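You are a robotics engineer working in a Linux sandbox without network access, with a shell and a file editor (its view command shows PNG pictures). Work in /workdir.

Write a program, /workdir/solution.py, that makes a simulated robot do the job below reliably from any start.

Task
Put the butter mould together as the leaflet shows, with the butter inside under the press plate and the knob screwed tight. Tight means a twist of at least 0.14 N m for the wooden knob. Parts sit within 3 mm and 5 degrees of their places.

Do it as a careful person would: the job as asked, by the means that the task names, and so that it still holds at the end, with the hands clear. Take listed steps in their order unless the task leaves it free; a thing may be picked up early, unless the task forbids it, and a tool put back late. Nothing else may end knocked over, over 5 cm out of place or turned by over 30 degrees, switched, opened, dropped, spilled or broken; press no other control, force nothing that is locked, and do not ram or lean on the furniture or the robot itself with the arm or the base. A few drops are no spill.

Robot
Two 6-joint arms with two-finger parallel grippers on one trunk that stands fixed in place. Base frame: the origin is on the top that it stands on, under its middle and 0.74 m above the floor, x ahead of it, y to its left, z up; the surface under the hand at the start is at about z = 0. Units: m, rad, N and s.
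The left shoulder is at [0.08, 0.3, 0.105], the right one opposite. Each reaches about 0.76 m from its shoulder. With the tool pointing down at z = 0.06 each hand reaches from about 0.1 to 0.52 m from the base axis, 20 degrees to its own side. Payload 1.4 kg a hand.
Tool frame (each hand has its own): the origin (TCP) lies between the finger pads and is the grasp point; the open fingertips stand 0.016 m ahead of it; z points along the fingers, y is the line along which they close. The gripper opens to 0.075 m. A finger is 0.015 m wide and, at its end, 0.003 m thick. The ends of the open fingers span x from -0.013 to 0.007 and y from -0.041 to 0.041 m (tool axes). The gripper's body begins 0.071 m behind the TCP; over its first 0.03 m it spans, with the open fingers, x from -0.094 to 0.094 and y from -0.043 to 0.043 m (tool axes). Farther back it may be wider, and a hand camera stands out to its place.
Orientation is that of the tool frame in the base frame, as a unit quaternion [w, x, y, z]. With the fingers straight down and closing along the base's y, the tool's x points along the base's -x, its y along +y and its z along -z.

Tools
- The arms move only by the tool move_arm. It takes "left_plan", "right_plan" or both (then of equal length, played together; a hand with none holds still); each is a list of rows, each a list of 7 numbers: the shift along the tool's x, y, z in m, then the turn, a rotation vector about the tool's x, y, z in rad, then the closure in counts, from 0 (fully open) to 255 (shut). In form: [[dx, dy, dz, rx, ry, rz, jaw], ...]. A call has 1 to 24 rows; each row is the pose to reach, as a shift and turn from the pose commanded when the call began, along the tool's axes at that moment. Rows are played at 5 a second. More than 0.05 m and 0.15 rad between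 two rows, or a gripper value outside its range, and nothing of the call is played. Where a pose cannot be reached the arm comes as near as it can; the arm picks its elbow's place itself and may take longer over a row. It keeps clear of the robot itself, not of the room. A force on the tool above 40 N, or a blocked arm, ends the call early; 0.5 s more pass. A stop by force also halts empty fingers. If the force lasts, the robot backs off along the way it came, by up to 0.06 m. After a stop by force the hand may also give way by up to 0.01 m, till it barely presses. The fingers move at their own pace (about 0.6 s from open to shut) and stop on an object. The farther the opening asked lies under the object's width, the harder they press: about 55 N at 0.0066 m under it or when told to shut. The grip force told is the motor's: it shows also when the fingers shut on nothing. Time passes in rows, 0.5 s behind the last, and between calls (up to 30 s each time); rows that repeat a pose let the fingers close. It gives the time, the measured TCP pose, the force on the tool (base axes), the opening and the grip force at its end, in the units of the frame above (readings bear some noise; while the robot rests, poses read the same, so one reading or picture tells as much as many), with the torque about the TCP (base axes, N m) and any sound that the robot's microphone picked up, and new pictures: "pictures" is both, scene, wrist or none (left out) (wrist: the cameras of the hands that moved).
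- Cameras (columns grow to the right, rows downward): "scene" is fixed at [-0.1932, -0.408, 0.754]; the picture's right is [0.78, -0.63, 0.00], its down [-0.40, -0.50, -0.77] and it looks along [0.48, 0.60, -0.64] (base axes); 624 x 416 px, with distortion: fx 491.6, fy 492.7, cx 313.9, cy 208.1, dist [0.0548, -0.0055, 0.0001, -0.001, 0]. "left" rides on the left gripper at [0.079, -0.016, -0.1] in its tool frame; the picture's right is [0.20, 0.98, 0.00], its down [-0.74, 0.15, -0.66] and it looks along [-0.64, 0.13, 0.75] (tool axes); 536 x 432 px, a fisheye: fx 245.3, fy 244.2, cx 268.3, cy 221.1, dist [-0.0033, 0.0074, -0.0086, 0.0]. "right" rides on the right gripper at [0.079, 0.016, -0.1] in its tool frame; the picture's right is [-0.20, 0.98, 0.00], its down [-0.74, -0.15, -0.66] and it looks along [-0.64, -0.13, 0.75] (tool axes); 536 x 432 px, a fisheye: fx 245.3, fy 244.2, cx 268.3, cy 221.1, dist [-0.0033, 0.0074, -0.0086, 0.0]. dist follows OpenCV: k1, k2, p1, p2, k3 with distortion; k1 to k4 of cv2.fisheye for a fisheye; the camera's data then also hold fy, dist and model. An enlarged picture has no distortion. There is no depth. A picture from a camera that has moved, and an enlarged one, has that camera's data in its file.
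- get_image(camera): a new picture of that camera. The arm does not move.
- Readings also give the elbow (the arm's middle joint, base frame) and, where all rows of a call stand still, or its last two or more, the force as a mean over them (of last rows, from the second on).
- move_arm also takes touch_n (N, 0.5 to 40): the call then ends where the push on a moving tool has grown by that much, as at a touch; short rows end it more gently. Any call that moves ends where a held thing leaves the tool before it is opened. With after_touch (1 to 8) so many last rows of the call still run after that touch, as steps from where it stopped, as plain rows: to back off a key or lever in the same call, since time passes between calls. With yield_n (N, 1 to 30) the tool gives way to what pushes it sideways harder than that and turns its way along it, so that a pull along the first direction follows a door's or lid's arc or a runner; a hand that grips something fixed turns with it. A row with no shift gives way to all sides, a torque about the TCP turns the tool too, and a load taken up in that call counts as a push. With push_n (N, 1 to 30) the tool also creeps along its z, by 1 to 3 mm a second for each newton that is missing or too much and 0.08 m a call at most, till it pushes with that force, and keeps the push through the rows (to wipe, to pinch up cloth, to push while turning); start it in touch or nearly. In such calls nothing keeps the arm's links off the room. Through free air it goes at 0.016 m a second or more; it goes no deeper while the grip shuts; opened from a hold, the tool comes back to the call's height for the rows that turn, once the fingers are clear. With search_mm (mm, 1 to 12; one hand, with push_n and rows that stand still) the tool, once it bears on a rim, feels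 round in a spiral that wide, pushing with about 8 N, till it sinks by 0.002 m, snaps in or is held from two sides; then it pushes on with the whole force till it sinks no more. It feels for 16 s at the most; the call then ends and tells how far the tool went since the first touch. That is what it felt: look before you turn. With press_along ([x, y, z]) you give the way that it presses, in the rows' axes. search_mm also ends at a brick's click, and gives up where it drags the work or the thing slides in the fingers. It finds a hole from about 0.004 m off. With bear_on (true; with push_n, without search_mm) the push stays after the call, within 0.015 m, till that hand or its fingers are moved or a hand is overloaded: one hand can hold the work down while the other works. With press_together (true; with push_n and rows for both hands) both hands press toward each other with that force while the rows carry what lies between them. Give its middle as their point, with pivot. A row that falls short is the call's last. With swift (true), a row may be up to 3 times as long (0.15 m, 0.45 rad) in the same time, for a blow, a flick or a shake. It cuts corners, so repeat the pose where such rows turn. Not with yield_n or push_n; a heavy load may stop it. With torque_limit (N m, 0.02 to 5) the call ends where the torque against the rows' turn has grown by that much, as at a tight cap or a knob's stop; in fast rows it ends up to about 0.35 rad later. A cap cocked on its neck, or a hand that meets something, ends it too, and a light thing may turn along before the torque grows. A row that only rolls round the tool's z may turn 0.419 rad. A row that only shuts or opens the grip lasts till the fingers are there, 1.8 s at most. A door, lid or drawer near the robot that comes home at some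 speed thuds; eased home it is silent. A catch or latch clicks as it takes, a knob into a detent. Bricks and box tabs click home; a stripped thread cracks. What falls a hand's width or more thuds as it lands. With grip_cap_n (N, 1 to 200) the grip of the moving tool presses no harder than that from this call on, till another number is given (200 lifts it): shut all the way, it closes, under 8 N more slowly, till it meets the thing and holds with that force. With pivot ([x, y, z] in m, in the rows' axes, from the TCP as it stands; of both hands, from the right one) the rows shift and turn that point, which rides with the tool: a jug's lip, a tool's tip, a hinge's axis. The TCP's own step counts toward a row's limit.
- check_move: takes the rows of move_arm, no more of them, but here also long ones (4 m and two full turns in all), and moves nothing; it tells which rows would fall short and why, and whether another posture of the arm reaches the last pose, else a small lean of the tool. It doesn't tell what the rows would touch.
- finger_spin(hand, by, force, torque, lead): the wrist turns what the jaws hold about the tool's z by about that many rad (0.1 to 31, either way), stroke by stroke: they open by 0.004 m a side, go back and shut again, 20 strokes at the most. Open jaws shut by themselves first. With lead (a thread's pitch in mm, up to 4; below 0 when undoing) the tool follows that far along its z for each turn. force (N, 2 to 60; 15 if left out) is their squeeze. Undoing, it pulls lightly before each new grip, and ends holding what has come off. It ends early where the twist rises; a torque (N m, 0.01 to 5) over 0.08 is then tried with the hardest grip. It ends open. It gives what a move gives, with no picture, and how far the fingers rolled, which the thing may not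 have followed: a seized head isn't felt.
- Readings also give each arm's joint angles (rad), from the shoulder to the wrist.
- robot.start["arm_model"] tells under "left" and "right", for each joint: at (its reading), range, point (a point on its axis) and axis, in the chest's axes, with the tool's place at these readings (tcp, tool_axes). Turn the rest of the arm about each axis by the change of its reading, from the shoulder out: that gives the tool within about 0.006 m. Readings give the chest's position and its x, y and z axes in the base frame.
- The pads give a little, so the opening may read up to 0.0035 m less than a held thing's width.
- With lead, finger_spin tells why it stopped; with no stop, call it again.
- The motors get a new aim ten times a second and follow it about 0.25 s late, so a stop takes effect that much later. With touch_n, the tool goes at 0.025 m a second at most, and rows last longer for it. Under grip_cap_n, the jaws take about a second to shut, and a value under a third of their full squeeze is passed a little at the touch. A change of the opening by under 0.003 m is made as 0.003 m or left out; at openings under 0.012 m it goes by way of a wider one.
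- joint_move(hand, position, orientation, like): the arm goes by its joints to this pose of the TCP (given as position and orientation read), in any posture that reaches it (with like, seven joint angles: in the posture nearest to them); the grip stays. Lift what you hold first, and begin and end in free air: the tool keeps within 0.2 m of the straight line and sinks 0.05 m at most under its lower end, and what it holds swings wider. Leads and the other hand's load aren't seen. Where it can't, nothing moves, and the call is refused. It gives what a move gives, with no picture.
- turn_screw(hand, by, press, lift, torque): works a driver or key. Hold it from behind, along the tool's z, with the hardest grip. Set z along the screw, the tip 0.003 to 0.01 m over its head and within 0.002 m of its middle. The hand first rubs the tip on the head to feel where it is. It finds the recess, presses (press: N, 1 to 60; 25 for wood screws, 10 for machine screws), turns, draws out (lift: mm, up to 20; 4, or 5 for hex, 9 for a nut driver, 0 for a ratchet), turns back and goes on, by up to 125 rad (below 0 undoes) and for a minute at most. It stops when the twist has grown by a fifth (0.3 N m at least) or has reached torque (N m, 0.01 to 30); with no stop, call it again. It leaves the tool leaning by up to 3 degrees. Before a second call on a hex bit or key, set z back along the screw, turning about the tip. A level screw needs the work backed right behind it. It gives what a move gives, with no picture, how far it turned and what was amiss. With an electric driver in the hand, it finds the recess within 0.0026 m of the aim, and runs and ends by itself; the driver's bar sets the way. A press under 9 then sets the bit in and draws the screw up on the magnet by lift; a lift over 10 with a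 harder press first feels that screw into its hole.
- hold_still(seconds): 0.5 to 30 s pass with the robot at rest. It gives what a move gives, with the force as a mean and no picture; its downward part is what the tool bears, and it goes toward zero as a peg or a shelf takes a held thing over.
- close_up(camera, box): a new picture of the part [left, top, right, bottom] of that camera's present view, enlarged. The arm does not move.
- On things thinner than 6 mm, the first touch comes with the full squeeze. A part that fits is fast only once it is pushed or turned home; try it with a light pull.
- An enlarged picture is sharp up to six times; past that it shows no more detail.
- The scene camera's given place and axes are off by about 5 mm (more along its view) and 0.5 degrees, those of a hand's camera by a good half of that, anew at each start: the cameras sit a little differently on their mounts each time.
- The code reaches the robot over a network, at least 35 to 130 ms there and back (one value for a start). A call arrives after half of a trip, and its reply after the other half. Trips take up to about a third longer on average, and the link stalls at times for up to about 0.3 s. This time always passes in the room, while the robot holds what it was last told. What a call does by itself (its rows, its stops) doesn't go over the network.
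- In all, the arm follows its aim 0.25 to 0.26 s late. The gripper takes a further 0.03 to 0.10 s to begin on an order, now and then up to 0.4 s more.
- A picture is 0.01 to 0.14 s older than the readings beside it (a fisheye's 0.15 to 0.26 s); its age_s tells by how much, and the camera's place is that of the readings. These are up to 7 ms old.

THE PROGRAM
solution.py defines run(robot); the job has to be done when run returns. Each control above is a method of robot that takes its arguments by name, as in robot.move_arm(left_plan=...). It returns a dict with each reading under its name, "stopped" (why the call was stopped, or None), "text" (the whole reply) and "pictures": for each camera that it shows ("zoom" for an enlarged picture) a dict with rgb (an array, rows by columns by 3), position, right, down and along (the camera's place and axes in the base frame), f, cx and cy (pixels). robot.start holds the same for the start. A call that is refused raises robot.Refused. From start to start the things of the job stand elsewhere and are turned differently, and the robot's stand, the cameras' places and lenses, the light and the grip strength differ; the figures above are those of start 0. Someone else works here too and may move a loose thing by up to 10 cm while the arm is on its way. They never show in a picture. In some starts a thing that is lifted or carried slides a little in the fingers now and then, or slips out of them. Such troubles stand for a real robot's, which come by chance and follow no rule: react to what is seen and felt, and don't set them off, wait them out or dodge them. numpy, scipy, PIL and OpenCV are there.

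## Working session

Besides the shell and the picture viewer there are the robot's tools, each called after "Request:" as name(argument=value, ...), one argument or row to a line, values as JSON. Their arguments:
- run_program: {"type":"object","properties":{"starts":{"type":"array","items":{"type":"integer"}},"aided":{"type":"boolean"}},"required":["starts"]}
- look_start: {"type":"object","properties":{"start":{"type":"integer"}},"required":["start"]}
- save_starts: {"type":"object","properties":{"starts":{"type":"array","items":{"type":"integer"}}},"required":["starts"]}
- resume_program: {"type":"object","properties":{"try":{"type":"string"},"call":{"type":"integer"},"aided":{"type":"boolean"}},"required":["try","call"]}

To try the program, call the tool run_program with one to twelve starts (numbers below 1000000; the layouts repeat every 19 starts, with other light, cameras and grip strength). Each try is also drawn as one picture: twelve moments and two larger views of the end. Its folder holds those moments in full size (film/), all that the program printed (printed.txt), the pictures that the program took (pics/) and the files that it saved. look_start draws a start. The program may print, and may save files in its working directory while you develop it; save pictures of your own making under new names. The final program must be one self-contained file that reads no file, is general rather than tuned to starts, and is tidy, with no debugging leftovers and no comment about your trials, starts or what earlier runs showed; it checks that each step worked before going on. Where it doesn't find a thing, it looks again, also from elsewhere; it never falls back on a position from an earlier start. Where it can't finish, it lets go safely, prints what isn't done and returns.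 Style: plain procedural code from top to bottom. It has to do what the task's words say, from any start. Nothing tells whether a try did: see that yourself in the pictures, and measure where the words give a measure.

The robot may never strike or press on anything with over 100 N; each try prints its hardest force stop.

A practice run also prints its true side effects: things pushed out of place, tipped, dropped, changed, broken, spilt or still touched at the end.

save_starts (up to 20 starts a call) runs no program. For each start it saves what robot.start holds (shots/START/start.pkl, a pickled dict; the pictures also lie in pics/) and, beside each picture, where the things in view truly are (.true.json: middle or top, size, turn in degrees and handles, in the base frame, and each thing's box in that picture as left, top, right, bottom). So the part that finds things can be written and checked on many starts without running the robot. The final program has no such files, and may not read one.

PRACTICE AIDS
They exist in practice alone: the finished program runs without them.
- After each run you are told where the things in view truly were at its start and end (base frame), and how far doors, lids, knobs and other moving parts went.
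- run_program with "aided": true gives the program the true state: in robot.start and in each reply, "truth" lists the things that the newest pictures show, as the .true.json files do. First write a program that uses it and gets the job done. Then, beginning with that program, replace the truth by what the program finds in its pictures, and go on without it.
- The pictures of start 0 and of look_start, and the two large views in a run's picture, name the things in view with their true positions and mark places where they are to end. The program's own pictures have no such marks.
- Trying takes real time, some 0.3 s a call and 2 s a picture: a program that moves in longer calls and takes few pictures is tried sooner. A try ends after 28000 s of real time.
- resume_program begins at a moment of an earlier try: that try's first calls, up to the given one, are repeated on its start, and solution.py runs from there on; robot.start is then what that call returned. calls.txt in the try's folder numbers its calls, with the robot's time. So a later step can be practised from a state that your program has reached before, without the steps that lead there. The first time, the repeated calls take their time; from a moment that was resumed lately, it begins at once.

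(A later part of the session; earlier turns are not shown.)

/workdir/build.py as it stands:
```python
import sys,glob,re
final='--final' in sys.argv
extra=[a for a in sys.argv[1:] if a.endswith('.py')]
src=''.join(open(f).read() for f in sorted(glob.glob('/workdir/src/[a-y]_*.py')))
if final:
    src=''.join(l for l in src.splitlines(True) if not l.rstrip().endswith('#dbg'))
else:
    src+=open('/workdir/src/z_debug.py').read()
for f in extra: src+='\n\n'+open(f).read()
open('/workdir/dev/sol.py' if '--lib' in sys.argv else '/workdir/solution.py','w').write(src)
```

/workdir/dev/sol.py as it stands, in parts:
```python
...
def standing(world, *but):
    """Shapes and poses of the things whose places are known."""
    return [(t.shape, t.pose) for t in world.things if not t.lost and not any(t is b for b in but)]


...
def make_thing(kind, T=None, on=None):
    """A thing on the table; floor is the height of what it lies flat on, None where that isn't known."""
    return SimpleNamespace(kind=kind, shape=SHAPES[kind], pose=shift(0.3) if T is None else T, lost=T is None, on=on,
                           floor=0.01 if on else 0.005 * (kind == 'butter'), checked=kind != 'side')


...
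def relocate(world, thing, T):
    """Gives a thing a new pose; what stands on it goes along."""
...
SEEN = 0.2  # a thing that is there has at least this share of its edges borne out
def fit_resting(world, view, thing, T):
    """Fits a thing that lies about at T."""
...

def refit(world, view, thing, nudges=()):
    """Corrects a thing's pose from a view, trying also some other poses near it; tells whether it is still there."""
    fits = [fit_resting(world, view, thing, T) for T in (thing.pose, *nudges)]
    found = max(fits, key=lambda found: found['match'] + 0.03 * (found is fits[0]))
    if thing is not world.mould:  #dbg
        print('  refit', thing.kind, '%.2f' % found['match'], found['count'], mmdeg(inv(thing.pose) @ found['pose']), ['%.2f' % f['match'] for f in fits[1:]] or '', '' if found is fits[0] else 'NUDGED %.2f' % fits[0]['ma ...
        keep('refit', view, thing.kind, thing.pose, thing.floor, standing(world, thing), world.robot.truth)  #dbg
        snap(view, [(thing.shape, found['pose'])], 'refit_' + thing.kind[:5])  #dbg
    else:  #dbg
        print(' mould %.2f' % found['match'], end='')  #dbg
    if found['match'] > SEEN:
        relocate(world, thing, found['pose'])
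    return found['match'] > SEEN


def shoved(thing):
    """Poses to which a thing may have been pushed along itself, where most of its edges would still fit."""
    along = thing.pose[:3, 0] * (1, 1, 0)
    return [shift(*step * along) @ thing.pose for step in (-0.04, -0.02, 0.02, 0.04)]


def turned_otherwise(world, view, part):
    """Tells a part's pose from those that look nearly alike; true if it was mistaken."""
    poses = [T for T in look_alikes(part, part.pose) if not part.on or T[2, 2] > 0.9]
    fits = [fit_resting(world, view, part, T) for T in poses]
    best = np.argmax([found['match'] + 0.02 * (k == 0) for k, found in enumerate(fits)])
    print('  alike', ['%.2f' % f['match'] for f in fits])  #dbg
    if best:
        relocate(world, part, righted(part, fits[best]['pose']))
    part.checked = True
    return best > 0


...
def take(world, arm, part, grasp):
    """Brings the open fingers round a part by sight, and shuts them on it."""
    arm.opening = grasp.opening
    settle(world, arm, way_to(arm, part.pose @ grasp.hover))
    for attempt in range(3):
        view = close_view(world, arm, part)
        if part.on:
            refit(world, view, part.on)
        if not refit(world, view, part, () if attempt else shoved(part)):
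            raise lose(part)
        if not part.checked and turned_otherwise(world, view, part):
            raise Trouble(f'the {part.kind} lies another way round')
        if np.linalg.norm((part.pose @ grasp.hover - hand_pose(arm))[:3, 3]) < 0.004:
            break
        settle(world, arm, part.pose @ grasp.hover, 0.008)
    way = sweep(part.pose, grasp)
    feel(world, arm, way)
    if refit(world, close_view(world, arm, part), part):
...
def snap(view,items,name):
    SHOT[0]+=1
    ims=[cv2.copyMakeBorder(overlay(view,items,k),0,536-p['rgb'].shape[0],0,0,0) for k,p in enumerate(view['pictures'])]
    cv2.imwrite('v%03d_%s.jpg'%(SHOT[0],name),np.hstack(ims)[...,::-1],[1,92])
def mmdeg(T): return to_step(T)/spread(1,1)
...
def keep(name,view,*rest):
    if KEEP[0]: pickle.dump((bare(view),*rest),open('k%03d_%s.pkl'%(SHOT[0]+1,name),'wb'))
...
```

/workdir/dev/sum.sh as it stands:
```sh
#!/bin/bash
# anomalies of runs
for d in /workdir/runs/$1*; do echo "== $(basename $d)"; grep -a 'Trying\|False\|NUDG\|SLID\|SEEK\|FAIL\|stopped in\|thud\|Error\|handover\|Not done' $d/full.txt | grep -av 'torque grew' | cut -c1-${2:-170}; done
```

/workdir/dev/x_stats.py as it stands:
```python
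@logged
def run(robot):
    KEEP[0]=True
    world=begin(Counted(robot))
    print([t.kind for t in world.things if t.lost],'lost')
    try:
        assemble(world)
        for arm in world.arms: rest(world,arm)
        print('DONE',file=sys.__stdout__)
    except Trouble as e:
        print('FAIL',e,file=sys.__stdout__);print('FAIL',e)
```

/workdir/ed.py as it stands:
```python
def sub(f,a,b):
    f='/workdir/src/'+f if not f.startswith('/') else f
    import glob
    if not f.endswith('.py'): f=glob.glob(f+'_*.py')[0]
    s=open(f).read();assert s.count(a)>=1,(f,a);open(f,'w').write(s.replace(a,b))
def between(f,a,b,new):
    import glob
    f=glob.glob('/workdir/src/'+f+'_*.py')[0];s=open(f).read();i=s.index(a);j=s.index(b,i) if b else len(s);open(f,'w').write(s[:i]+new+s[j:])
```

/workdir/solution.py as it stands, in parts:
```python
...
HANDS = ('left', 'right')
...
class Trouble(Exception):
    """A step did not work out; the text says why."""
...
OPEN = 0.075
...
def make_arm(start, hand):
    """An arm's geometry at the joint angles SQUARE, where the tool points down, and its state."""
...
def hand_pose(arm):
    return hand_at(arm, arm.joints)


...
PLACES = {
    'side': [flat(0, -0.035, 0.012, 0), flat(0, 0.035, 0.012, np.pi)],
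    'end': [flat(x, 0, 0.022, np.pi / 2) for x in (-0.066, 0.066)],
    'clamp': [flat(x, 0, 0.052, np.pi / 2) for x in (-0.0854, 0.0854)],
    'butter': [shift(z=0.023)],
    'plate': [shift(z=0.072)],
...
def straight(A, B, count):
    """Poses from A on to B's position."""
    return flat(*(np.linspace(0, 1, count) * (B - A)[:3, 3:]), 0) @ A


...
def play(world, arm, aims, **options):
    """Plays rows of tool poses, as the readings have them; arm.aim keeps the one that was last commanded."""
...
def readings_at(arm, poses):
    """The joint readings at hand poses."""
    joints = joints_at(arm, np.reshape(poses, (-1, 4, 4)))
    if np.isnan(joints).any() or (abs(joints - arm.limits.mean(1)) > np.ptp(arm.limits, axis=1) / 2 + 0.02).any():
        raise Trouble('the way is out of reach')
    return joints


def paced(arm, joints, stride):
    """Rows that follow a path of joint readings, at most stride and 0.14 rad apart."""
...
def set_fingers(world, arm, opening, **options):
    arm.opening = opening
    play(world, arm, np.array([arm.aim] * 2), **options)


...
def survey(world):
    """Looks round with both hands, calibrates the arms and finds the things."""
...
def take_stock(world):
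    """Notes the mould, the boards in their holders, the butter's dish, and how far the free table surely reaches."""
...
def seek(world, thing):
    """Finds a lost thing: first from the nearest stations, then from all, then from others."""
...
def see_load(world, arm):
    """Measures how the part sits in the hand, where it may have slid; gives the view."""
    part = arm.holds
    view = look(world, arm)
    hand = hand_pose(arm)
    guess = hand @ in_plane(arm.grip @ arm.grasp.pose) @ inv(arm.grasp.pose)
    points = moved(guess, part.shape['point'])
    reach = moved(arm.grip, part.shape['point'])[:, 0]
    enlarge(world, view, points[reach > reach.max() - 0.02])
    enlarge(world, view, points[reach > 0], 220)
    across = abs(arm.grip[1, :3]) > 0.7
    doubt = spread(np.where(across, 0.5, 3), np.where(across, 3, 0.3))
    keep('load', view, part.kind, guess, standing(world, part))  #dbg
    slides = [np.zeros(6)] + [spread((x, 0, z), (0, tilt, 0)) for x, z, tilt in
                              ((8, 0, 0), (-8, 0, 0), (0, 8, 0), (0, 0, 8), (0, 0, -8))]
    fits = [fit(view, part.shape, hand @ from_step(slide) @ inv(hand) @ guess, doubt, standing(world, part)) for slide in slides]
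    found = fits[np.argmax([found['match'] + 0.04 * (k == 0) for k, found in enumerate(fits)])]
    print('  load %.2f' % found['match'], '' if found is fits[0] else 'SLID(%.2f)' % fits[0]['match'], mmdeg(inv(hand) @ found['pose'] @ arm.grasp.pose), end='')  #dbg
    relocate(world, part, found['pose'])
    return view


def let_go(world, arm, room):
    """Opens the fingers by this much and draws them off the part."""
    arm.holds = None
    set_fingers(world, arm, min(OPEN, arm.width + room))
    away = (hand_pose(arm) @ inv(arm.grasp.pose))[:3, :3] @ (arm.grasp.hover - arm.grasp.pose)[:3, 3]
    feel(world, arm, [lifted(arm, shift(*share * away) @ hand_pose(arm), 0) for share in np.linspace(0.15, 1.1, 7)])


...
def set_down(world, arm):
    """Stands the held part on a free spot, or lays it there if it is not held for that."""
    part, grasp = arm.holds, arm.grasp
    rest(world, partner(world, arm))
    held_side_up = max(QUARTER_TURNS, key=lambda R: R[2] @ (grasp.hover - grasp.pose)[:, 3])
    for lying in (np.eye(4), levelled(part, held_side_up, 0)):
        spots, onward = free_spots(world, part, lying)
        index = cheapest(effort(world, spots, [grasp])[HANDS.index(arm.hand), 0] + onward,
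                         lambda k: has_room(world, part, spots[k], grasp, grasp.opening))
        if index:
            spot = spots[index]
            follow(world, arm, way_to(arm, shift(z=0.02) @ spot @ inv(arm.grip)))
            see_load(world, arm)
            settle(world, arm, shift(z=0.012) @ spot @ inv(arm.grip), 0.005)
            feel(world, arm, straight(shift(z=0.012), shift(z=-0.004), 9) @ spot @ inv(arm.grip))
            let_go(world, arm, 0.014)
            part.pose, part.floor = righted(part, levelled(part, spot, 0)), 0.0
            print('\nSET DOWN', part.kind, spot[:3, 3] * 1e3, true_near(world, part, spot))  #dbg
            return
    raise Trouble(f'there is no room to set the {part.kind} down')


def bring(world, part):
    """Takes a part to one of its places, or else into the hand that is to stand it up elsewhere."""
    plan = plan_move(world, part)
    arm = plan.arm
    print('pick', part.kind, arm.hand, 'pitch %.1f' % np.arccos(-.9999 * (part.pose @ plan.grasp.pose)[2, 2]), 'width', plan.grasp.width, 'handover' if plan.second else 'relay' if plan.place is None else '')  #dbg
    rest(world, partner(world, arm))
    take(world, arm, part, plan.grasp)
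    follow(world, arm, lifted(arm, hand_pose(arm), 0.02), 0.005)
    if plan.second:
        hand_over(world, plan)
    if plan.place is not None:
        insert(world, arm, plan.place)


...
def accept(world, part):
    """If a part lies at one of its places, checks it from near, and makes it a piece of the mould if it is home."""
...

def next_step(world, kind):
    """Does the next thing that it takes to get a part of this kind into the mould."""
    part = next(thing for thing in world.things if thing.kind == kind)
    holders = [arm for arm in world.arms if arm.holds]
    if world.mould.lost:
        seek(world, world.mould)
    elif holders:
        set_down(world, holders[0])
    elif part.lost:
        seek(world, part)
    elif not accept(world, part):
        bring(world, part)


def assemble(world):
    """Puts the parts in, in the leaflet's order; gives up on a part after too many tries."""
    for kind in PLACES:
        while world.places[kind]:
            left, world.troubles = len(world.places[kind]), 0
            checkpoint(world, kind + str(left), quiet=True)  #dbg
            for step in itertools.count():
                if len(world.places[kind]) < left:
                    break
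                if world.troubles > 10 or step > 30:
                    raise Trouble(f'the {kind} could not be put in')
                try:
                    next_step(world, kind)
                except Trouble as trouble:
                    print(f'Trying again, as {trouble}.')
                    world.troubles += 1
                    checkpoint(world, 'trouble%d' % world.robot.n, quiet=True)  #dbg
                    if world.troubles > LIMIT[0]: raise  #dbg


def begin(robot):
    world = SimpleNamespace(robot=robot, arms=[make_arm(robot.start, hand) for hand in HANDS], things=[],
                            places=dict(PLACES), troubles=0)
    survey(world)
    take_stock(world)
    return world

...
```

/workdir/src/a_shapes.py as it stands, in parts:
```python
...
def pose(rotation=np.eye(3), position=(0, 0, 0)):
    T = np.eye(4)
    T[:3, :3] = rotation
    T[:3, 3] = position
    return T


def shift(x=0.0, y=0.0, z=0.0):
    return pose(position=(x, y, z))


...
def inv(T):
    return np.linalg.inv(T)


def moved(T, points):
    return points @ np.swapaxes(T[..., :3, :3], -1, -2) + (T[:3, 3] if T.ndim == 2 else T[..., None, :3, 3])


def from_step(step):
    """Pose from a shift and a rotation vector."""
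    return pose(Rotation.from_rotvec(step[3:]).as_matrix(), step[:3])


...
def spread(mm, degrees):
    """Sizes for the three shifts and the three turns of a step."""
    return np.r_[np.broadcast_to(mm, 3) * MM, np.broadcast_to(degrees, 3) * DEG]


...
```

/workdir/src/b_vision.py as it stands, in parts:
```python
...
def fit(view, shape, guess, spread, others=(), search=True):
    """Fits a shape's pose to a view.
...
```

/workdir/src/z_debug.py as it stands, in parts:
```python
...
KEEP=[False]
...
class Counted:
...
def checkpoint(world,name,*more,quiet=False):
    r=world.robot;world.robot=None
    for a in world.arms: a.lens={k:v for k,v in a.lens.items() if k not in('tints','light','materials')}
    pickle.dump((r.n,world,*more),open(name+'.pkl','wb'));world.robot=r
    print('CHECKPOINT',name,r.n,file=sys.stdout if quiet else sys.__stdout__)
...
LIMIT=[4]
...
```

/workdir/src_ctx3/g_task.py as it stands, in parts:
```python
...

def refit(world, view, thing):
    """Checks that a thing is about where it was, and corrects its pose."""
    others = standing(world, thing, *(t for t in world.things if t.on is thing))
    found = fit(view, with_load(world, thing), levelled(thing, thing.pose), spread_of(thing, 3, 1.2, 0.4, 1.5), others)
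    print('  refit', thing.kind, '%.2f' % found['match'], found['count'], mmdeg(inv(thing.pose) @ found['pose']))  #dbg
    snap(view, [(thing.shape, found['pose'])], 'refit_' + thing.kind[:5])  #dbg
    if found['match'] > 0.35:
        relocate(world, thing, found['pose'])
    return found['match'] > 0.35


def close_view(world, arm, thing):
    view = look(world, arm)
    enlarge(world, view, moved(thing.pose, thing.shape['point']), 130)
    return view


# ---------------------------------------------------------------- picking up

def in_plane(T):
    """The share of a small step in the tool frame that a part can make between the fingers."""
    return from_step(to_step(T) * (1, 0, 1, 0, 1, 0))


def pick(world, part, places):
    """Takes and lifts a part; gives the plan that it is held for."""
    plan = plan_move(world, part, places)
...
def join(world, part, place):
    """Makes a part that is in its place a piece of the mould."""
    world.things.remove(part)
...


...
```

```bash
cd /workdir; python3 - <<'E'
from ed import *
between('f','def refit(','def turned_otherwise','''def refit(world, view, thing):
    """Corrects a thing's pose from a view; tells whether it is still there."""
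    found = fit_resting(world, view, thing, thing.pose)
    if thing is not world.mould:  #dbg
        print('  refit', thing.kind, '%.2f %.2f' % (found['match'], found['least']), found['count'], mmdeg(inv(thing.pose) @ found['pose']))  #dbg
        keep('refit', view, thing.kind, thing.pose, thing.floor, standing(world, thing), world.robot.truth)  #dbg
        snap(view, [(thing.shape, found['pose'])], 'refit_' + thing.kind[:5])  #dbg
    else:  #dbg
        print(' mould %.2f %.2f' % (found['match'], found['least']), end='')  #dbg
    if found['match'] > SEEN:
        relocate(world, thing, found['pose'])
    return found['match'] > SEEN


def check_ends(world, view, thing):
    """Corrects the pose of a thing that has been pushed along itself, so that most of its edges still fit."""
    whole = dict(view, pictures=view['pictures'][:1])
    along = thing.pose[:3, 0] * (1, 1, 0)
    fits = [fit_resting(world, whole, thing, shift(*step * along) @ thing.pose) for step in (0, -0.02, 0.02, -0.04, 0.04)]
    best = np.argmax([found['least'] + 0.1 * (k == 0) for k, found in enumerate(fits)])
    if best:
        print('NUDGED', thing.kind, ['%.2f' % f['least'] for f in fits])  #dbg
        relocate(world, thing, fits[best]['pose'])


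''')
sub('g','''        if part.on:
            refit(world, view, part.on)
        if not refit(world, view, part, () if attempt else shoved(part)):
''','''        if not attempt:
            check_ends(world, view, part.on if part.on and part.on is not world.mould else part)
        if part.on:
            refit(world, view, part.on)
        if not refit(world, view, part):
''')
E
python3 build.py --lib
cat > dev/t_slide.py <<'E'
from lay import *
import glob,sol,os
rows=[]
fs=sorted(glob.glob('../runs/02[56]*/k*load*'))[int(sys.argv[1])::2]
for f in fs:
    g=f.replace('load','work')
    if not os.path.exists(g): continue
    v,kind,guess,oth=pickle.load(open(f,'rb'));w=pickle.load(open(g,'rb'));tr=w[-1]
    th=make_thing(kind,guess)
    L=[t for t in tr if kind in t['name'] and 'holder' not in t['name'] and 'dish' not in t['name']]
    if not L: continue
    c=moved(guess,th.shape['middle']);t=min(L,key=lambda t:np.linalg.norm(t['centre']-c))
    hand=v['screens'][0][1];grip=inv(hand)@guess
    across = abs(grip[1, :3]) > 0.7
    doubt = spread(np.where(across, 0.5, 3), np.where(across, 3, 0.3))
    slides = [np.zeros(6)] + [spread((x, 0, z), (0, tilt, 0)) for x, z, tilt in ((8, 0, 0), (-8, 0, 0), (0, 8, 0), (0, 0, 8), (0, 0, -8),(0,-7,0))]
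    res=[]
    for s in slides:
        r=fit(v,th.shape,hand@from_step(s)@inv(hand)@guess,doubt,oth)
        d=moved(r['pose'],th.shape['middle'])-t['centre']
        res.append((np.linalg.norm(d),r['match'],r['least'],r['count'],*(hand[:3,:3].T@d)))
    rows.append((f,kind,res))
pickle.dump(rows,open('slide%s.pkl'%sys.argv[1],'wb'))
E
cd dev; time (python3 t_slide.py 0 & python3 t_slide.py 1; wait)
python3 - <<'E'
import pickle,numpy as np
np.set_printoptions(suppress=True,linewidth=200,precision=2)
R=pickle.load(open('slide0.pkl','rb'))+pickle.load(open('slide1.pkl','rb'))
for kind in ('side','end','clamp','butter','plate','knob'):
    A=np.array([r for f,k,r in R if k==kind]);F=[f for f,k,r in R if k==kind]
    print(kind,A.shape,'first',np.percentile(A[:,0,0]*1e3,[50,90,100]),'best',np.percentile(A[:,:,0].min(1)*1e3,[50,90,100]),'mean d',np.median(A[:,0,4:],0)*1e3)
    for name,w,h in (('match',(1,0),.04),('least',(0,1),.06),('sum',(1,1),.08),('sum',(1,1),.15)):
        S=A[...,1:3]@w;S[:,0]+=h;i=S.argmax(1);e=A[range(len(A)),i,0]*1e3
        print('  %8s'%name,np.percentile(e,[50,90,100]),(i>0).sum(),np.sort(e)[-5:],[F[i][8:-9] for i in np.argsort(e)[-2:]])
E
```

```text
side (66, 7, 7) first [2.1  3.65 4.66] best [1.89 3.32 4.49] mean d [-0.37  0.1   0.32]
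     match [2.07 3.65 4.66] 3 [3.87 3.93 4.14 4.53 4.66] ['026_start8/k012', '026_start8/k014']
     least [2.07 3.66 4.66] 9 [3.87 3.93 4.14 4.53 4.66] ['026_start8/k012', '026_start8/k014']
       sum [2.04 3.65 4.66] 7 [3.87 3.93 4.14 4.53 4.66] ['026_start8/k012', '026_start8/k014']
       sum [2.07 3.65 4.66] 2 [3.87 3.93 4.14 4.53 4.66] ['026_start8/k012', '026_start8/k014']
end (48, 7, 7) first [2.33 4.12 5.43] best [1.92 3.13 4.46] mean d [-1.22  0.14 -0.16]
     match [2.24 3.77 5.43] 2 [4.07 4.23 4.58 4.83 5.43] ['026_start0/k027', '025_start7/k026']
     least [2.33 3.77 5.43] 6 [4.07 4.23 4.58 4.83 5.43] ['026_start0/k027', '025_start7/k026']
       sum [2.24 3.77 5.43] 3 [4.07 4.23 4.58 4.83 5.43] ['026_start0/k027', '025_start7/k026']
       sum [2.24 3.77 5.43] 2 [4.07 4.23 4.58 4.83 5.43] ['026_start0/k027', '025_start7/k026']
clamp (64, 7, 7) first [ 3.07  7.99 30.14] best [ 2.56  4.74 22.96] mean d [-0.79  0.53  0.7 ]
     match [ 2.71  7.98 30.14] 8 [11.18 11.42 19.52 26.44 30.14] ['026_start11/k041', '026_start11/k040']
     least [ 2.71  8.01 30.14] 16 [11.18 24.32 26.44 29.   30.14] ['026_start11/k042', '026_start11/k040']
       sum [ 2.71  7.74 30.14] 14 [11.18 11.42 26.44 29.   30.14] ['026_start11/k042', '026_start11/k040']
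       sum [ 2.71  7.89 30.14] 4 [11.18 24.32 26.44 29.   30.14] ['026_start11/k042', '026_start11/k040']
butter (30, 7, 7) first [2.16 3.46 4.02] best [2.13 3.45 3.98] mean d [ 0.14 -0.49 -0.43]
     match [2.17 3.46 4.02] 2 [3.43 3.43 3.74 3.87 4.02] ['026_start0/k053', '026_start10/k052']
     least [2.17 3.46 4.02] 2 [3.43 3.43 3.74 3.87 4.02] ['026_start0/k053', '026_start10/k052']
       sum [2.17 3.46 4.02] 2 [3.43 3.43 3.74 3.87 4.02] ['026_start0/k053', '026_start10/k052']
       sum [2.17 3.46 4.02] 2 [3.43 3.43 3.74 3.87 4.02] ['026_start0/k053', '026_start10/k052']
plate (27, 7, 7) first [2.53 7.56 8.68] best [2.07 7.54 8.67] mean d [-0.35 -0.06 -0.37]
     match [2.53 7.56 8.68] 2 [4.05 7.53 7.6  7.9  8.68] ['026_start11/k061', '026_start11/k060']
     least [2.53 7.56 8.68] 2 [4.05 7.53 7.6  7.9  8.68] ['026_start11/k061', '026_start11/k060']
       sum [2.53 7.56 8.68] 2 [4.05 7.53 7.6  7.9  8.68] ['026_start11/k061', '026_start11/k060']
       sum [2.53 7.56 8.68] 1 [4.05 7.53 7.6  7.9  8.68] ['026_start11/k061', '026_start11/k060']
knob (25, 7, 7) first [2.7  6.58 8.71] best [2.69 6.01 7.57] mean d [ 0.95  1.   -0.82]
     match [2.7  6.58 8.71] 0 [3.69 4.26 8.13 8.22 8.71] ['026_start11/k068', '026_start11/k069']
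     least [2.7  6.58 8.71] 0 [3.69 4.26 8.13 8.22 8.71] ['026_start11/k068', '026_start11/k069']
       sum [2.7  6.58 8.71] 0 [3.69 4.26 8.13 8.22 8.71] ['026_start11/k068', '026_start11/k069']
       sum [2.7  6.58 8.71] 0 [3.69 4.26 8.13 8.22 8.71] ['026_start11/k068', '026_start11/k069']
real	1m49.132s
user	3m23.441s
sys	0m9.877s
```

```bash
cd /workdir; python3 - <<'E'
from ed import *
sub('g',"""    found = fits[np.argmax([found['match'] + 0.04 * (k == 0) for k, found in enumerate(fits)])]""",
"""    found = fits[np.argmax([found['match'] + found['least'] + 0.1 * (k == 0) for k, found in enumerate(fits)])]""")
between('g','def next_step(',None,'''def next_step(world, kind):
    """Does the next thing that it takes to get a part of this kind into the mould."""
    part = next(thing for thing in world.things if thing.kind == kind)
    holders = [arm for arm in world.arms if arm.holds]
    for arm in world.arms:
        unclench(world, arm)
    if world.mould.lost:
        seek(world, world.mould)
    elif holders:
        set_down(world, holders[0])
    elif part.lost:
        seek(world, part)
    elif not accept(world, part):
        bring(world, part)


def went_well(step, world, *arguments):
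    """Carries out a step; tells whether it went through."""
    try:
        step(world, *arguments)
    except (Trouble, world.robot.Refused, np.linalg.LinAlgError) as trouble:
        print(f'Trouble: {trouble}.')
        world.troubles += 1
        checkpoint(world, 'trouble%d' % world.robot.n, quiet=True) if hasattr(world.robot, 'n') else 0  #dbg
        return False
    return True


def assemble(world):
    """Puts the parts in, in the leaflet's order; gives up on a part after too many tries."""
    for kind in PLACES:
        for left in range(len(world.places[kind]), 0, -1):
            world.troubles = 0
            checkpoint(world, kind + str(left), quiet=True)  #dbg
            for step in itertools.count():
                if len(world.places[kind]) < left:
                    break
                if world.troubles > LIMIT[0]: raise Trouble('limit')  #dbg
                if world.troubles > 10 or step > 30:
                    raise Trouble(f'the {kind} could not be put in')
                went_well(next_step, world, kind)


def stand_down(world):
    """Leaves both hands empty and out of the way."""
    for arm in world.arms:
        for step in (set_down, set_down, lower_till_touch, let_go):
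            if arm.holds:
                went_well(step, world, arm)
        went_well(unclench, world, arm)
        went_well(rest, world, arm)


def make_world(robot):
    return SimpleNamespace(robot=robot, arms=[make_arm(robot.start, hand) for hand in HANDS], things=[],
                           places=dict(PLACES), troubles=0)


def run(robot):
    robot = Counted(robot)  #dbg
    world = make_world(robot)
    if went_well(survey, world) or went_well(survey, world):
        take_stock(world)
        went_well(assemble, world)
    stand_down(world)
    undone = [f'{kind} ({len(places)})' for kind, places in world.places.items() if places]
    print('Not done: ' + ', '.join(undone) if undone else 'The mould is together and the knob is tight.')
''')
sub('g','''def let_go(world, arm, room):''','''def unclench(world, arm):
    """Opens fingers that a broken-off step has left shut on something that is not to be carried."""
    if not arm.holds and not arm.opening:
        set_fingers(world, arm, min(OPEN, arm.width + 0.01))


def let_go(world, arm, room=0.014):''')
sub('g',"let_go(world, arm, 0.014)","let_go(world, arm)")
sub('g','''def bring(world, part):''','''def lower_till_touch(world, arm):
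    """Lowers the held part till it bears on what lies under it."""
    height = moved(arm.holds.pose, arm.holds.shape['corners'])[:, 2].min()
    way = straight(hand_pose(arm), shift(z=-height) @ hand_pose(arm), 20)
    play(world, arm, paced(arm, readings_at(arm, way), 0.005), touch_n=10)


def bring(world, part):''')
open('/workdir/dev/x_stats.py','w').write('''real_run=run
@logged
def run(robot):
    KEEP[0]=True;LIMIT[0]=5
    real_run(robot)
    print(open('full.txt').read().splitlines()[-1],file=sys.__stdout__)
''')
E
cat >> src/z_debug.py <<'E'
def begin(robot):
    world=make_world(robot);survey(world);take_stock(world);return world
E
sed -i 's/Trying\\|/Trouble\\|/' dev/sum.sh
python3 build.py --final; python3 dev/lint.py solution.py; python3 build.py dev/x_stats.py
```

```text
dups ['x']
unused []
shadow joined_boxes {'run', 'filled'}
shadow materials {'spread'}
shadow edge_marks {'run'}
shadow fit {'search', 'spread'}
shadow outline_scores {'run'}
shadow find {'rest'}
unused local plan_move ['a']
unused local first_sightings ['x']
shadow longest_stroke {'run'}
long []
```

Request:
run_program(
  starts=[1,2,6,9],
  aided=true,
)

```text
start 1: the program ran to its end; ended at 852 s after 441 calls; force stops 0; side effects: none; picture: runs/027_start1/film.png
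truly, at the start (base frame, m): mould base middle [0.296, 0.056, 0.011], turned -70.0 degrees; mould side middle [0.192, 0.408, 0.045], turned 111.0 degrees; mould end middle [0.397, 0.32, 0.04], turned -57.0 degrees; mould clamp middle [0.444, 0.106, 0.02], turned -3.0 degrees; mould side middle [0.248, 0.43, 0.045], turned 111.0 degrees; mould end middle [0.429, 0.27, 0.04], turned -57.0 degrees; mould clamp middle [0.109, -0.09, 0.02], turned -102.0 degrees; butter block middle [0.469, -0.092, 0.029], turned -87.0 degrees; press plate middle [0.289, -0.313, 0.016], turned 14.0 degrees; wooden knob middle [0.471, -0.313, 0.019], turned -165.0 degrees; side holder middle [0.22, 0.419, 0.012], turned -69.0 degrees; butter dish middle [0.469, -0.092, 0.005], turned -87.0 degrees; end holder middle [0.413, 0.295, 0.012], turned -57.0 degrees; leaflet middle [0.651, 0.055, 0.133], turned -94.0 degrees; scrubbing brush middle [0.71, 0.573, 0.042], turned -96.0 degrees
truly, at the end (base frame, m): mould base middle [0.295, 0.055, 0.011], turned -71.0 degrees; mould side middle [0.328, 0.066, 0.047], turned 109.0 degrees; mould end middle [0.316, -0.008, 0.052], turned -71.0 degrees; mould clamp middle [0.267, 0.136, 0.072], turned 109.0 degrees; mould side middle [0.262, 0.044, 0.047], turned -71.0 degrees; mould end middle [0.273, 0.118, 0.052], turned -71.0 degrees; mould clamp middle [0.322, -0.026, 0.072], turned 109.0 degrees; butter block middle [0.295, 0.056, 0.047], turned -71.0 degrees; press plate middle [0.295, 0.054, 0.088], turned 109.0 degrees; wooden knob middle [0.295, 0.054, 0.111], turned -98.0 degrees; side holder middle [0.22, 0.419, 0.012], turned -69.0 degrees; end holder middle [0.412, 0.295, 0.012], turned -57.0 degrees
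The mould is together and the knob is tight.

start 2: the program ran to its end; ended at 735 s after 390 calls; force stops 0; side effects: none; picture: runs/027_start2/film.png
truly, at the start (base frame, m): mould base middle [0.228, 0.051, 0.011], turned -31.0 degrees; mould side middle [0.212, 0.358, 0.045], turned 81.0 degrees; mould end middle [0.47, 0.317, 0.04], turned -92.0 degrees; mould clamp middle [0.202, -0.151, 0.02], turned -173.0 degrees; mould side middle [0.271, 0.348, 0.045], turned 81.0 degrees; mould end middle [0.468, 0.257, 0.04], turned -92.0 degrees; mould clamp middle [0.244, -0.422, 0.02], turned -102.0 degrees; butter block middle [0.393, -0.167, 0.029], turned -95.0 degrees; press plate middle [0.274, -0.301, 0.016], turned -4.0 degrees; wooden knob middle [0.487, -0.272, 0.019], turned 109.0 degrees; end holder middle [0.469, 0.287, 0.012], turned -92.0 degrees; butter dish middle [0.393, -0.167, 0.005], turned -95.0 degrees; side holder middle [0.241, 0.353, 0.012], turned -99.0 degrees; scrubbing brush middle [0.66, 0.523, 0.042], turned -96.0 degrees; leaflet middle [0.616, -0.003, 0.133], turned -93.0 degrees
truly, at the end (base frame, m): mould base middle [0.228, 0.051, 0.011], turned -31.0 degrees; mould side middle [0.21, 0.022, 0.047], turned -31.0 degrees; mould end middle [0.285, 0.018, 0.052], turned 149.0 degrees; mould clamp middle [0.301, 0.007, 0.072], turned 149.0 degrees; mould side middle [0.245, 0.082, 0.047], turned 149.0 degrees; mould end middle [0.17, 0.086, 0.052], turned 149.0 degrees; mould clamp middle [0.154, 0.095, 0.072], turned -31.0 degrees; press plate middle [0.227, 0.052, 0.088], turned -31.0 degrees; wooden knob middle [0.227, 0.052, 0.111], turned -39.0 degrees; side holder middle [0.241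, 0.353, 0.012], turned -99.0 degrees; end holder middle [0.469, 0.287, 0.012], turned -92.0 degrees; butter dish middle [0.393, -0.167, 0.005], turned -95.0 degrees
The mould is together and the knob is tight.

start 6: the program ran to its end; ended at 865 s after 459 calls; force stops 0; side effects: none; picture: runs/027_start6/film.png
truly, at the start (base frame, m): mould base middle [0.239, 0.212, 0.011], turned 81.0 degrees; mould side middle [0.167, 0.479, 0.045], turned 106.0 degrees; mould end middle [0.447, 0.378, 0.04], turned -115.0 degrees; mould clamp middle [0.336, -0.039, 0.02], turned -163.0 degrees; mould side middle [0.225, 0.495, 0.045], turned 106.0 degrees; mould end middle [0.422, 0.323, 0.04], turned -115.0 degrees; mould clamp middle [0.455, -0.149, 0.02], turned 48.0 degrees; butter block middle [0.482, 0.026, 0.029], turned -88.0 degrees; press plate middle [0.222, -0.027, 0.016], turned -118.0 degrees; wooden knob middle [0.38, 0.121, 0.019], turned 100.0 degrees; end holder middle [0.434, 0.35, 0.012], turned -115.0 degrees; leaflet middle [0.66, 0.227, 0.133], turned -91.0 degrees; side holder middle [0.196, 0.487, 0.012], turned -74.0 degrees; butter dish middle [0.482, 0.026, 0.005], turned -88.0 degrees
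truly, at the end (base frame, m): mould base middle [0.238, 0.212, 0.011], turned 81.0 degrees; mould side middle [0.203, 0.217, 0.047], turned -99.0 degrees; mould end middle [0.228, 0.146, 0.052], turned -99.0 degrees; mould clamp middle [0.224, 0.127, 0.072], turned -99.0 degrees; mould side middle [0.273, 0.207, 0.047], turned 81.0 degrees; mould end middle [0.249, 0.278, 0.052], turned -99.0 degrees; mould clamp middle [0.252, 0.296, 0.072], turned 81.0 degrees; press plate middle [0.238, 0.211, 0.088], turned -100.0 degrees; wooden knob middle [0.238, 0.211, 0.111], turned 146.0 degrees; side holder middle [0.196, 0.487, 0.012], turned -74.0 degrees; end holder middle [0.434, 0.35, 0.012], turned -115.0 degrees
The mould is together and the knob is tight.

start 9: the program ran to its end; ended at 752 s after 401 calls; force stops 0; side effects: none; picture: runs/027_start9/film.png
truly, at the start (base frame, m): mould base middle [0.324, 0.031, 0.011], turned 82.0 degrees; mould side middle [0.217, 0.332, 0.045], turned 72.0 degrees; mould end middle [0.486, 0.261, 0.04], turned -90.0 degrees; mould clamp middle [0.256, -0.185, 0.02], turned -37.0 degrees; mould side middle [0.274, 0.313, 0.045], turned 72.0 degrees; mould end middle [0.485, 0.201, 0.04], turned -90.0 degrees; mould clamp middle [0.455, -0.034, 0.02], turned -174.0 degrees; butter block middle [0.418, -0.208, 0.029], turned -103.0 degrees; press plate middle [0.298, -0.361, 0.016], turned -12.0 degrees; wooden knob middle [0.413, -0.392, 0.019], turned 143.0 degrees; butter dish middle [0.418, -0.208, 0.005], turned -103.0 degrees; end holder middle [0.486, 0.231, 0.012], turned -90.0 degrees; side holder middle [0.245, 0.322, 0.012], turned -108.0 degrees; leaflet middle [0.623, -0.07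, 0.133], turned -95.0 degrees; scrubbing brush middle [0.71, 0.473, 0.042], turned -96.0 degrees
truly, at the end (base frame, m): mould base middle [0.324, 0.032, 0.011], turned 81.0 degrees; mould side middle [0.359, 0.027, 0.047], turned 81.0 degrees; mould end middle [0.315, -0.033, 0.052], turned -99.0 degrees; mould clamp middle [0.337, 0.116, 0.072], turned -99.0 degrees; mould side middle [0.29, 0.037, 0.047], turned -99.0 degrees; mould end middle [0.335, 0.098, 0.052], turned -99.0 degrees; mould clamp middle [0.311, -0.052, 0.072], turned 81.0 degrees; press plate middle [0.325, 0.032, 0.088], turned 81.0 degrees; wooden knob middle [0.325, 0.032, 0.111], turned -157.0 degrees; side holder middle [0.245, 0.322, 0.012], turned -108.0 degrees; butter dish middle [0.418, -0.208, 0.005], turned -103.0 degrees; end holder middle [0.486, 0.231, 0.012], turned -91.0 degrees
The mould is together and the knob is tight.
```

```bash
cd /workdir; dev/sum.sh 027; grep -a 'INSPECT' runs/027*/full.txt | cut -c6-150
```

```text
== 027_start1
   [call 226 move_arm: stopped in row 13 (right hand): the held thing left the tool; the commanded pose is now the measured one | []]
Trouble: a move was stopped: stopped in row 13 (right hand): the held thing left the tool; the commanded pose is now the measured one.
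Trouble: the butter slipped out of the fingers.
SEEK butter 0.32 [360.9  17.6  57.6] [ 1.   0.1 -0. ] ('err', array([-65.2, -21.8,  32.1]), 'tilt', 0, 'vs 91')
SEEK butter 0.62 [441.   69.9  27.7] [-0.  1. -0.] ('err', array([ 0.6, -0.7,  1.7]), 'tilt', 0, 'vs 92')
== 027_start2
== 027_start6
   [call 237 move_arm: stopped in row 16 (right hand): the held thing left the tool; the commanded pose is now the measured one | []]
Trouble: the butter slipped out of the fingers.
SEEK butter 0.66 [384.4 166.9   1.8] [0. 0. 1.] ('err', array([-3.6, -1. ,  0.8]), 'tilt', 90, 'vs 0')
   [call 259 move_arm: stopped in row 11 (left hand): the held thing left the tool; the commanded pose is now the measured one | []]
Trouble: the butter slipped out of the fingers.
SEEK butter 0.70 [351.8 178.8   3.1] [ 0. -0.  1.] ('err', array([-34.6,   9.7, -11.9]), 'tilt', 91, 'vs 1')
Trouble: the knob is not where it was.
SEEK knob 0.50 [413. 110.   9.] [-0.8  0.2  0.6] ('err', array([-1.4,  0.4, -1.1]), 'tilt', 54, 'vs 55')
== 027_start9
TRIAL side False 9.0 [ 0.6 -1.4  8.1 -1.4 -0.4 -0.3] [('true 8', 1)]
  load 0.67 SLID(0.65) [-1.8 -0.3 -3.3 -0.1  0.3 -0.1] mould 0.63 0.54 off [0.3 3.  3.6 1.4 0.4 0.7] [('true 6', 1)]
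TRIAL clamp False 4.2 [0.3 3.  3.6 1.4 0.4 0.7] [('true 6', 1)]
027_start1/full.txt:INSPECT side 0.62 277 0.9 [ 0.1  0.4 -0.  -1.  -0.5 -0. ] [('true 0', 0)]
027_start1/full.txt:INSPECT side 0.66 266 -0.7 [-0.3  0.  -1.2  0.5  0.3 -0. ] [('true 0', 0)]
027_start1/full.txt:INSPECT end 0.44 158 0.4 [0.  0.3 0.3 0.2 0.1 0.2] [('true 0', 0)]
027_start1/full.txt:INSPECT end 0.43 151 0.7 [ 0.  -0.   0.6  0.1 -0.1  0.1] [('true 0', 0)]
027_start1/full.txt:INSPECT clamp 0.51 201 -0.9 [ 0.1 -0.2 -1.   0.1  0.1  0.1] [('true 0', 0)]
027_start1/full.txt:INSPECT clamp 0.55 252 0.6 [0.2 0.2 0.2 0.1 0.4 0. ] [('true 0', 0)]
027_start1/full.txt:INSPECT butter 0.54 215 6.8 [ 0.  -0.4  6.8  0.   0.1 -0. ] [('true -1', 0)]
027_start1/full.txt:INSPECT plate 0.50 267 1.6 [ 0.2 -1.   1.6  0.1 -0.  -0.9] [('true 0', 0)]
027_start1/full.txt:INSPECT knob 0.67 186 8.0 [ 0.1 -0.1  7.9 -0.   0.5 -0. ] [('true 8', 0)]
027_start1/full.txt:INSPECT knob 0.51 189 6.8 [-0.1 -0.9  6.7  0.3  0.2  0. ] [('true 8', 0)]
027_start1/full.txt:INSPECT knob 0.53 158 -0.3 [  0.6   0.   -0.5   0.7   0.3 -63.8] [('true 0', 0)]
027_start2/full.txt:INSPECT side 0.63 305 0.2 [-0.1  0.2 -0.9  0.4  0.6 -0. ] [('true 0', 0)]
027_start2/full.txt:INSPECT side 0.65 268 -0.5 [ 0.5 -0.6 -1.7 -0.1 -0.7 -0.2] [('true 0', 0)]
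027_start2/full.txt:INSPECT end 0.69 117 0.6 [ 0.  -0.3  0.6 -0.4  0.   0. ] [('true 0', 0)]
027_start2/full.txt:INSPECT end 0.53 144 0.7 [ 0.1  0.5  0.7 -0.3  0.1  0.1] [('true 0', 0)]
027_start2/full.txt:INSPECT clamp 0.72 220 -0.4 [ 0.2 -0.2 -0.4  0.4 -0.  -0.1] [('true 0', 0)]
027_start2/full.txt:INSPECT clamp 0.70 233 0.0 [ 0.1 -0.3 -0.2 -0.2  0.3 -0.1] [('true 0', 0)]
027_start2/full.txt:INSPECT butter 0.69 148 4.9 [ 0.   1.4  4.8 -0.2  0.   0.2] [('true -1', 0)]
027_start2/full.txt:INSPECT plate 0.71 291 -0.2 [ 0.2  1.1 -0.4  0.2 -0.2 -0. ] [('true 0', 0)]
027_start2/full.txt:INSPECT knob 0.67 180 9.2 [-0.3 -1.6  9.1 -0.3 -0.  -0. ] [('true 8', 0)]
027_start2/full.txt:INSPECT knob 0.68 186 8.4 [-0.2 -1.8  8.3 -0.3  0.1  0.1] [('true 8', 0)]
027_start2/full.txt:INSPECT knob 0.64 186 1.1 [ -0.3  -0.3   0.9   0.3   1.  143.4] [('true 0', 0)]
027_start6/full.txt:INSPECT side 0.68 272 0.4 [ 0.1 -0.8 -0.8 -0.9 -0.7  0. ] [('true 0', 0)]
027_start6/full.txt:INSPECT side 0.69 261 1.7 [-0.  -0.3  0.2 -1.5 -0.8 -0. ] [('true 0', 0)]
027_start6/full.txt:INSPECT end 0.61 97 -0.2 [-0.   0.3 -0.4  0.1  0.4 -0.6] [('true 0', 0)]
027_start6/full.txt:INSPECT end 0.35 121 0.6 [-0.  -0.2  0.6 -0.1  0.   0. ] [('true 0', 0)]
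027_start6/full.txt:INSPECT clamp 0.53 248 -0.4 [ 0.  -0.  -0.5 -0.2  0.1  0.1] [('true 0', 0)]
027_start6/full.txt:INSPECT clamp 0.50 210 -0.5 [ 0.1  0.  -0.5 -0.3  0.   0.1] [('true 0', 0)]
027_start6/full.txt:INSPECT butter 0.38 223 6.4 [-0.1  0.7  5.2 -0.2 -1.2 -0.4] [('true -1', 180)]
027_start6/full.txt:INSPECT plate 0.68 302 1.5 [-0.1 -0.8  0.7 -0.3 -0.6 -0.1] [('true 0', 0)]
027_start6/full.txt:INSPECT knob 0.62 189 8.0 [-0.1  0.   7.8 -0.1 -0.6 -0. ] [('true 8', 0)]
027_start6/full.txt:INSPECT knob 0.62 187 8.2 [ 0.  -0.2  8.1  0.1 -0.4 -0.1] [('true 8', 0)]
027_start6/full.txt:INSPECT knob 0.58 183 1.0 [  0.5   0.4   0.9  -0.5  -0.5 143.5] [('true 0', 0)]
027_start9/full.txt:INSPECT side 0.74 255 1.4 [ 0.7 -0.4 -0.6 -1.4 -1.  -0. ] [('true 0', 0)]
027_start9/full.txt:INSPECT side 0.75 268 0.6 [-1.3  0.3 -0.2  0.   0.4 -0.2] [('true 0', 0)]
027_start9/full.txt:INSPECT end 0.56 151 0.4 [ 0.  -0.   0.3  0.2 -0.2  0.3] [('true 0', 0)]
027_start9/full.txt:INSPECT end 0.48 136 -0.1 [ 0.  -1.2 -0.2 -0.  -0.2  0.5] [('true 0', 0)]
027_start9/full.txt:INSPECT clamp 0.54 227 -0.8 [ 0.3 -0.2 -1.2  0.8  0.3  0.1] [('true 0', 0)]
027_start9/full.txt:INSPECT clamp 0.47 239 0.6 [ 0.1  0.2  0.4  0.2 -0.2 -0.2] [('true 0', 0)]
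027_start9/full.txt:INSPECT butter 0.56 197 2.9 [-0.1 -0.3  2.5 -0.2 -0.3  0.2] [('true -1', 0)]
027_start9/full.txt:INSPECT plate 0.66 265 1.8 [ 0.3  0.2  0.4  0.1  1.4 -0.1] [('true 0', 0)]
027_start9/full.txt:INSPECT knob 0.64 185 7.5 [-0.2 -0.5  7.3 -0.4 -0.5  0. ] [('true 8', 0)]
027_start9/full.txt:INSPECT knob 0.58 187 8.1 [-0.1 -0.4  7.9 -0.5 -0.3  0.1] [('true 8', 0)]
027_start9/full.txt:INSPECT knob 0.56 155 0.1 [  0.3  -0.1  -0.1  -0.3  -0.6 -59. ] [('true 0', 0)]
```

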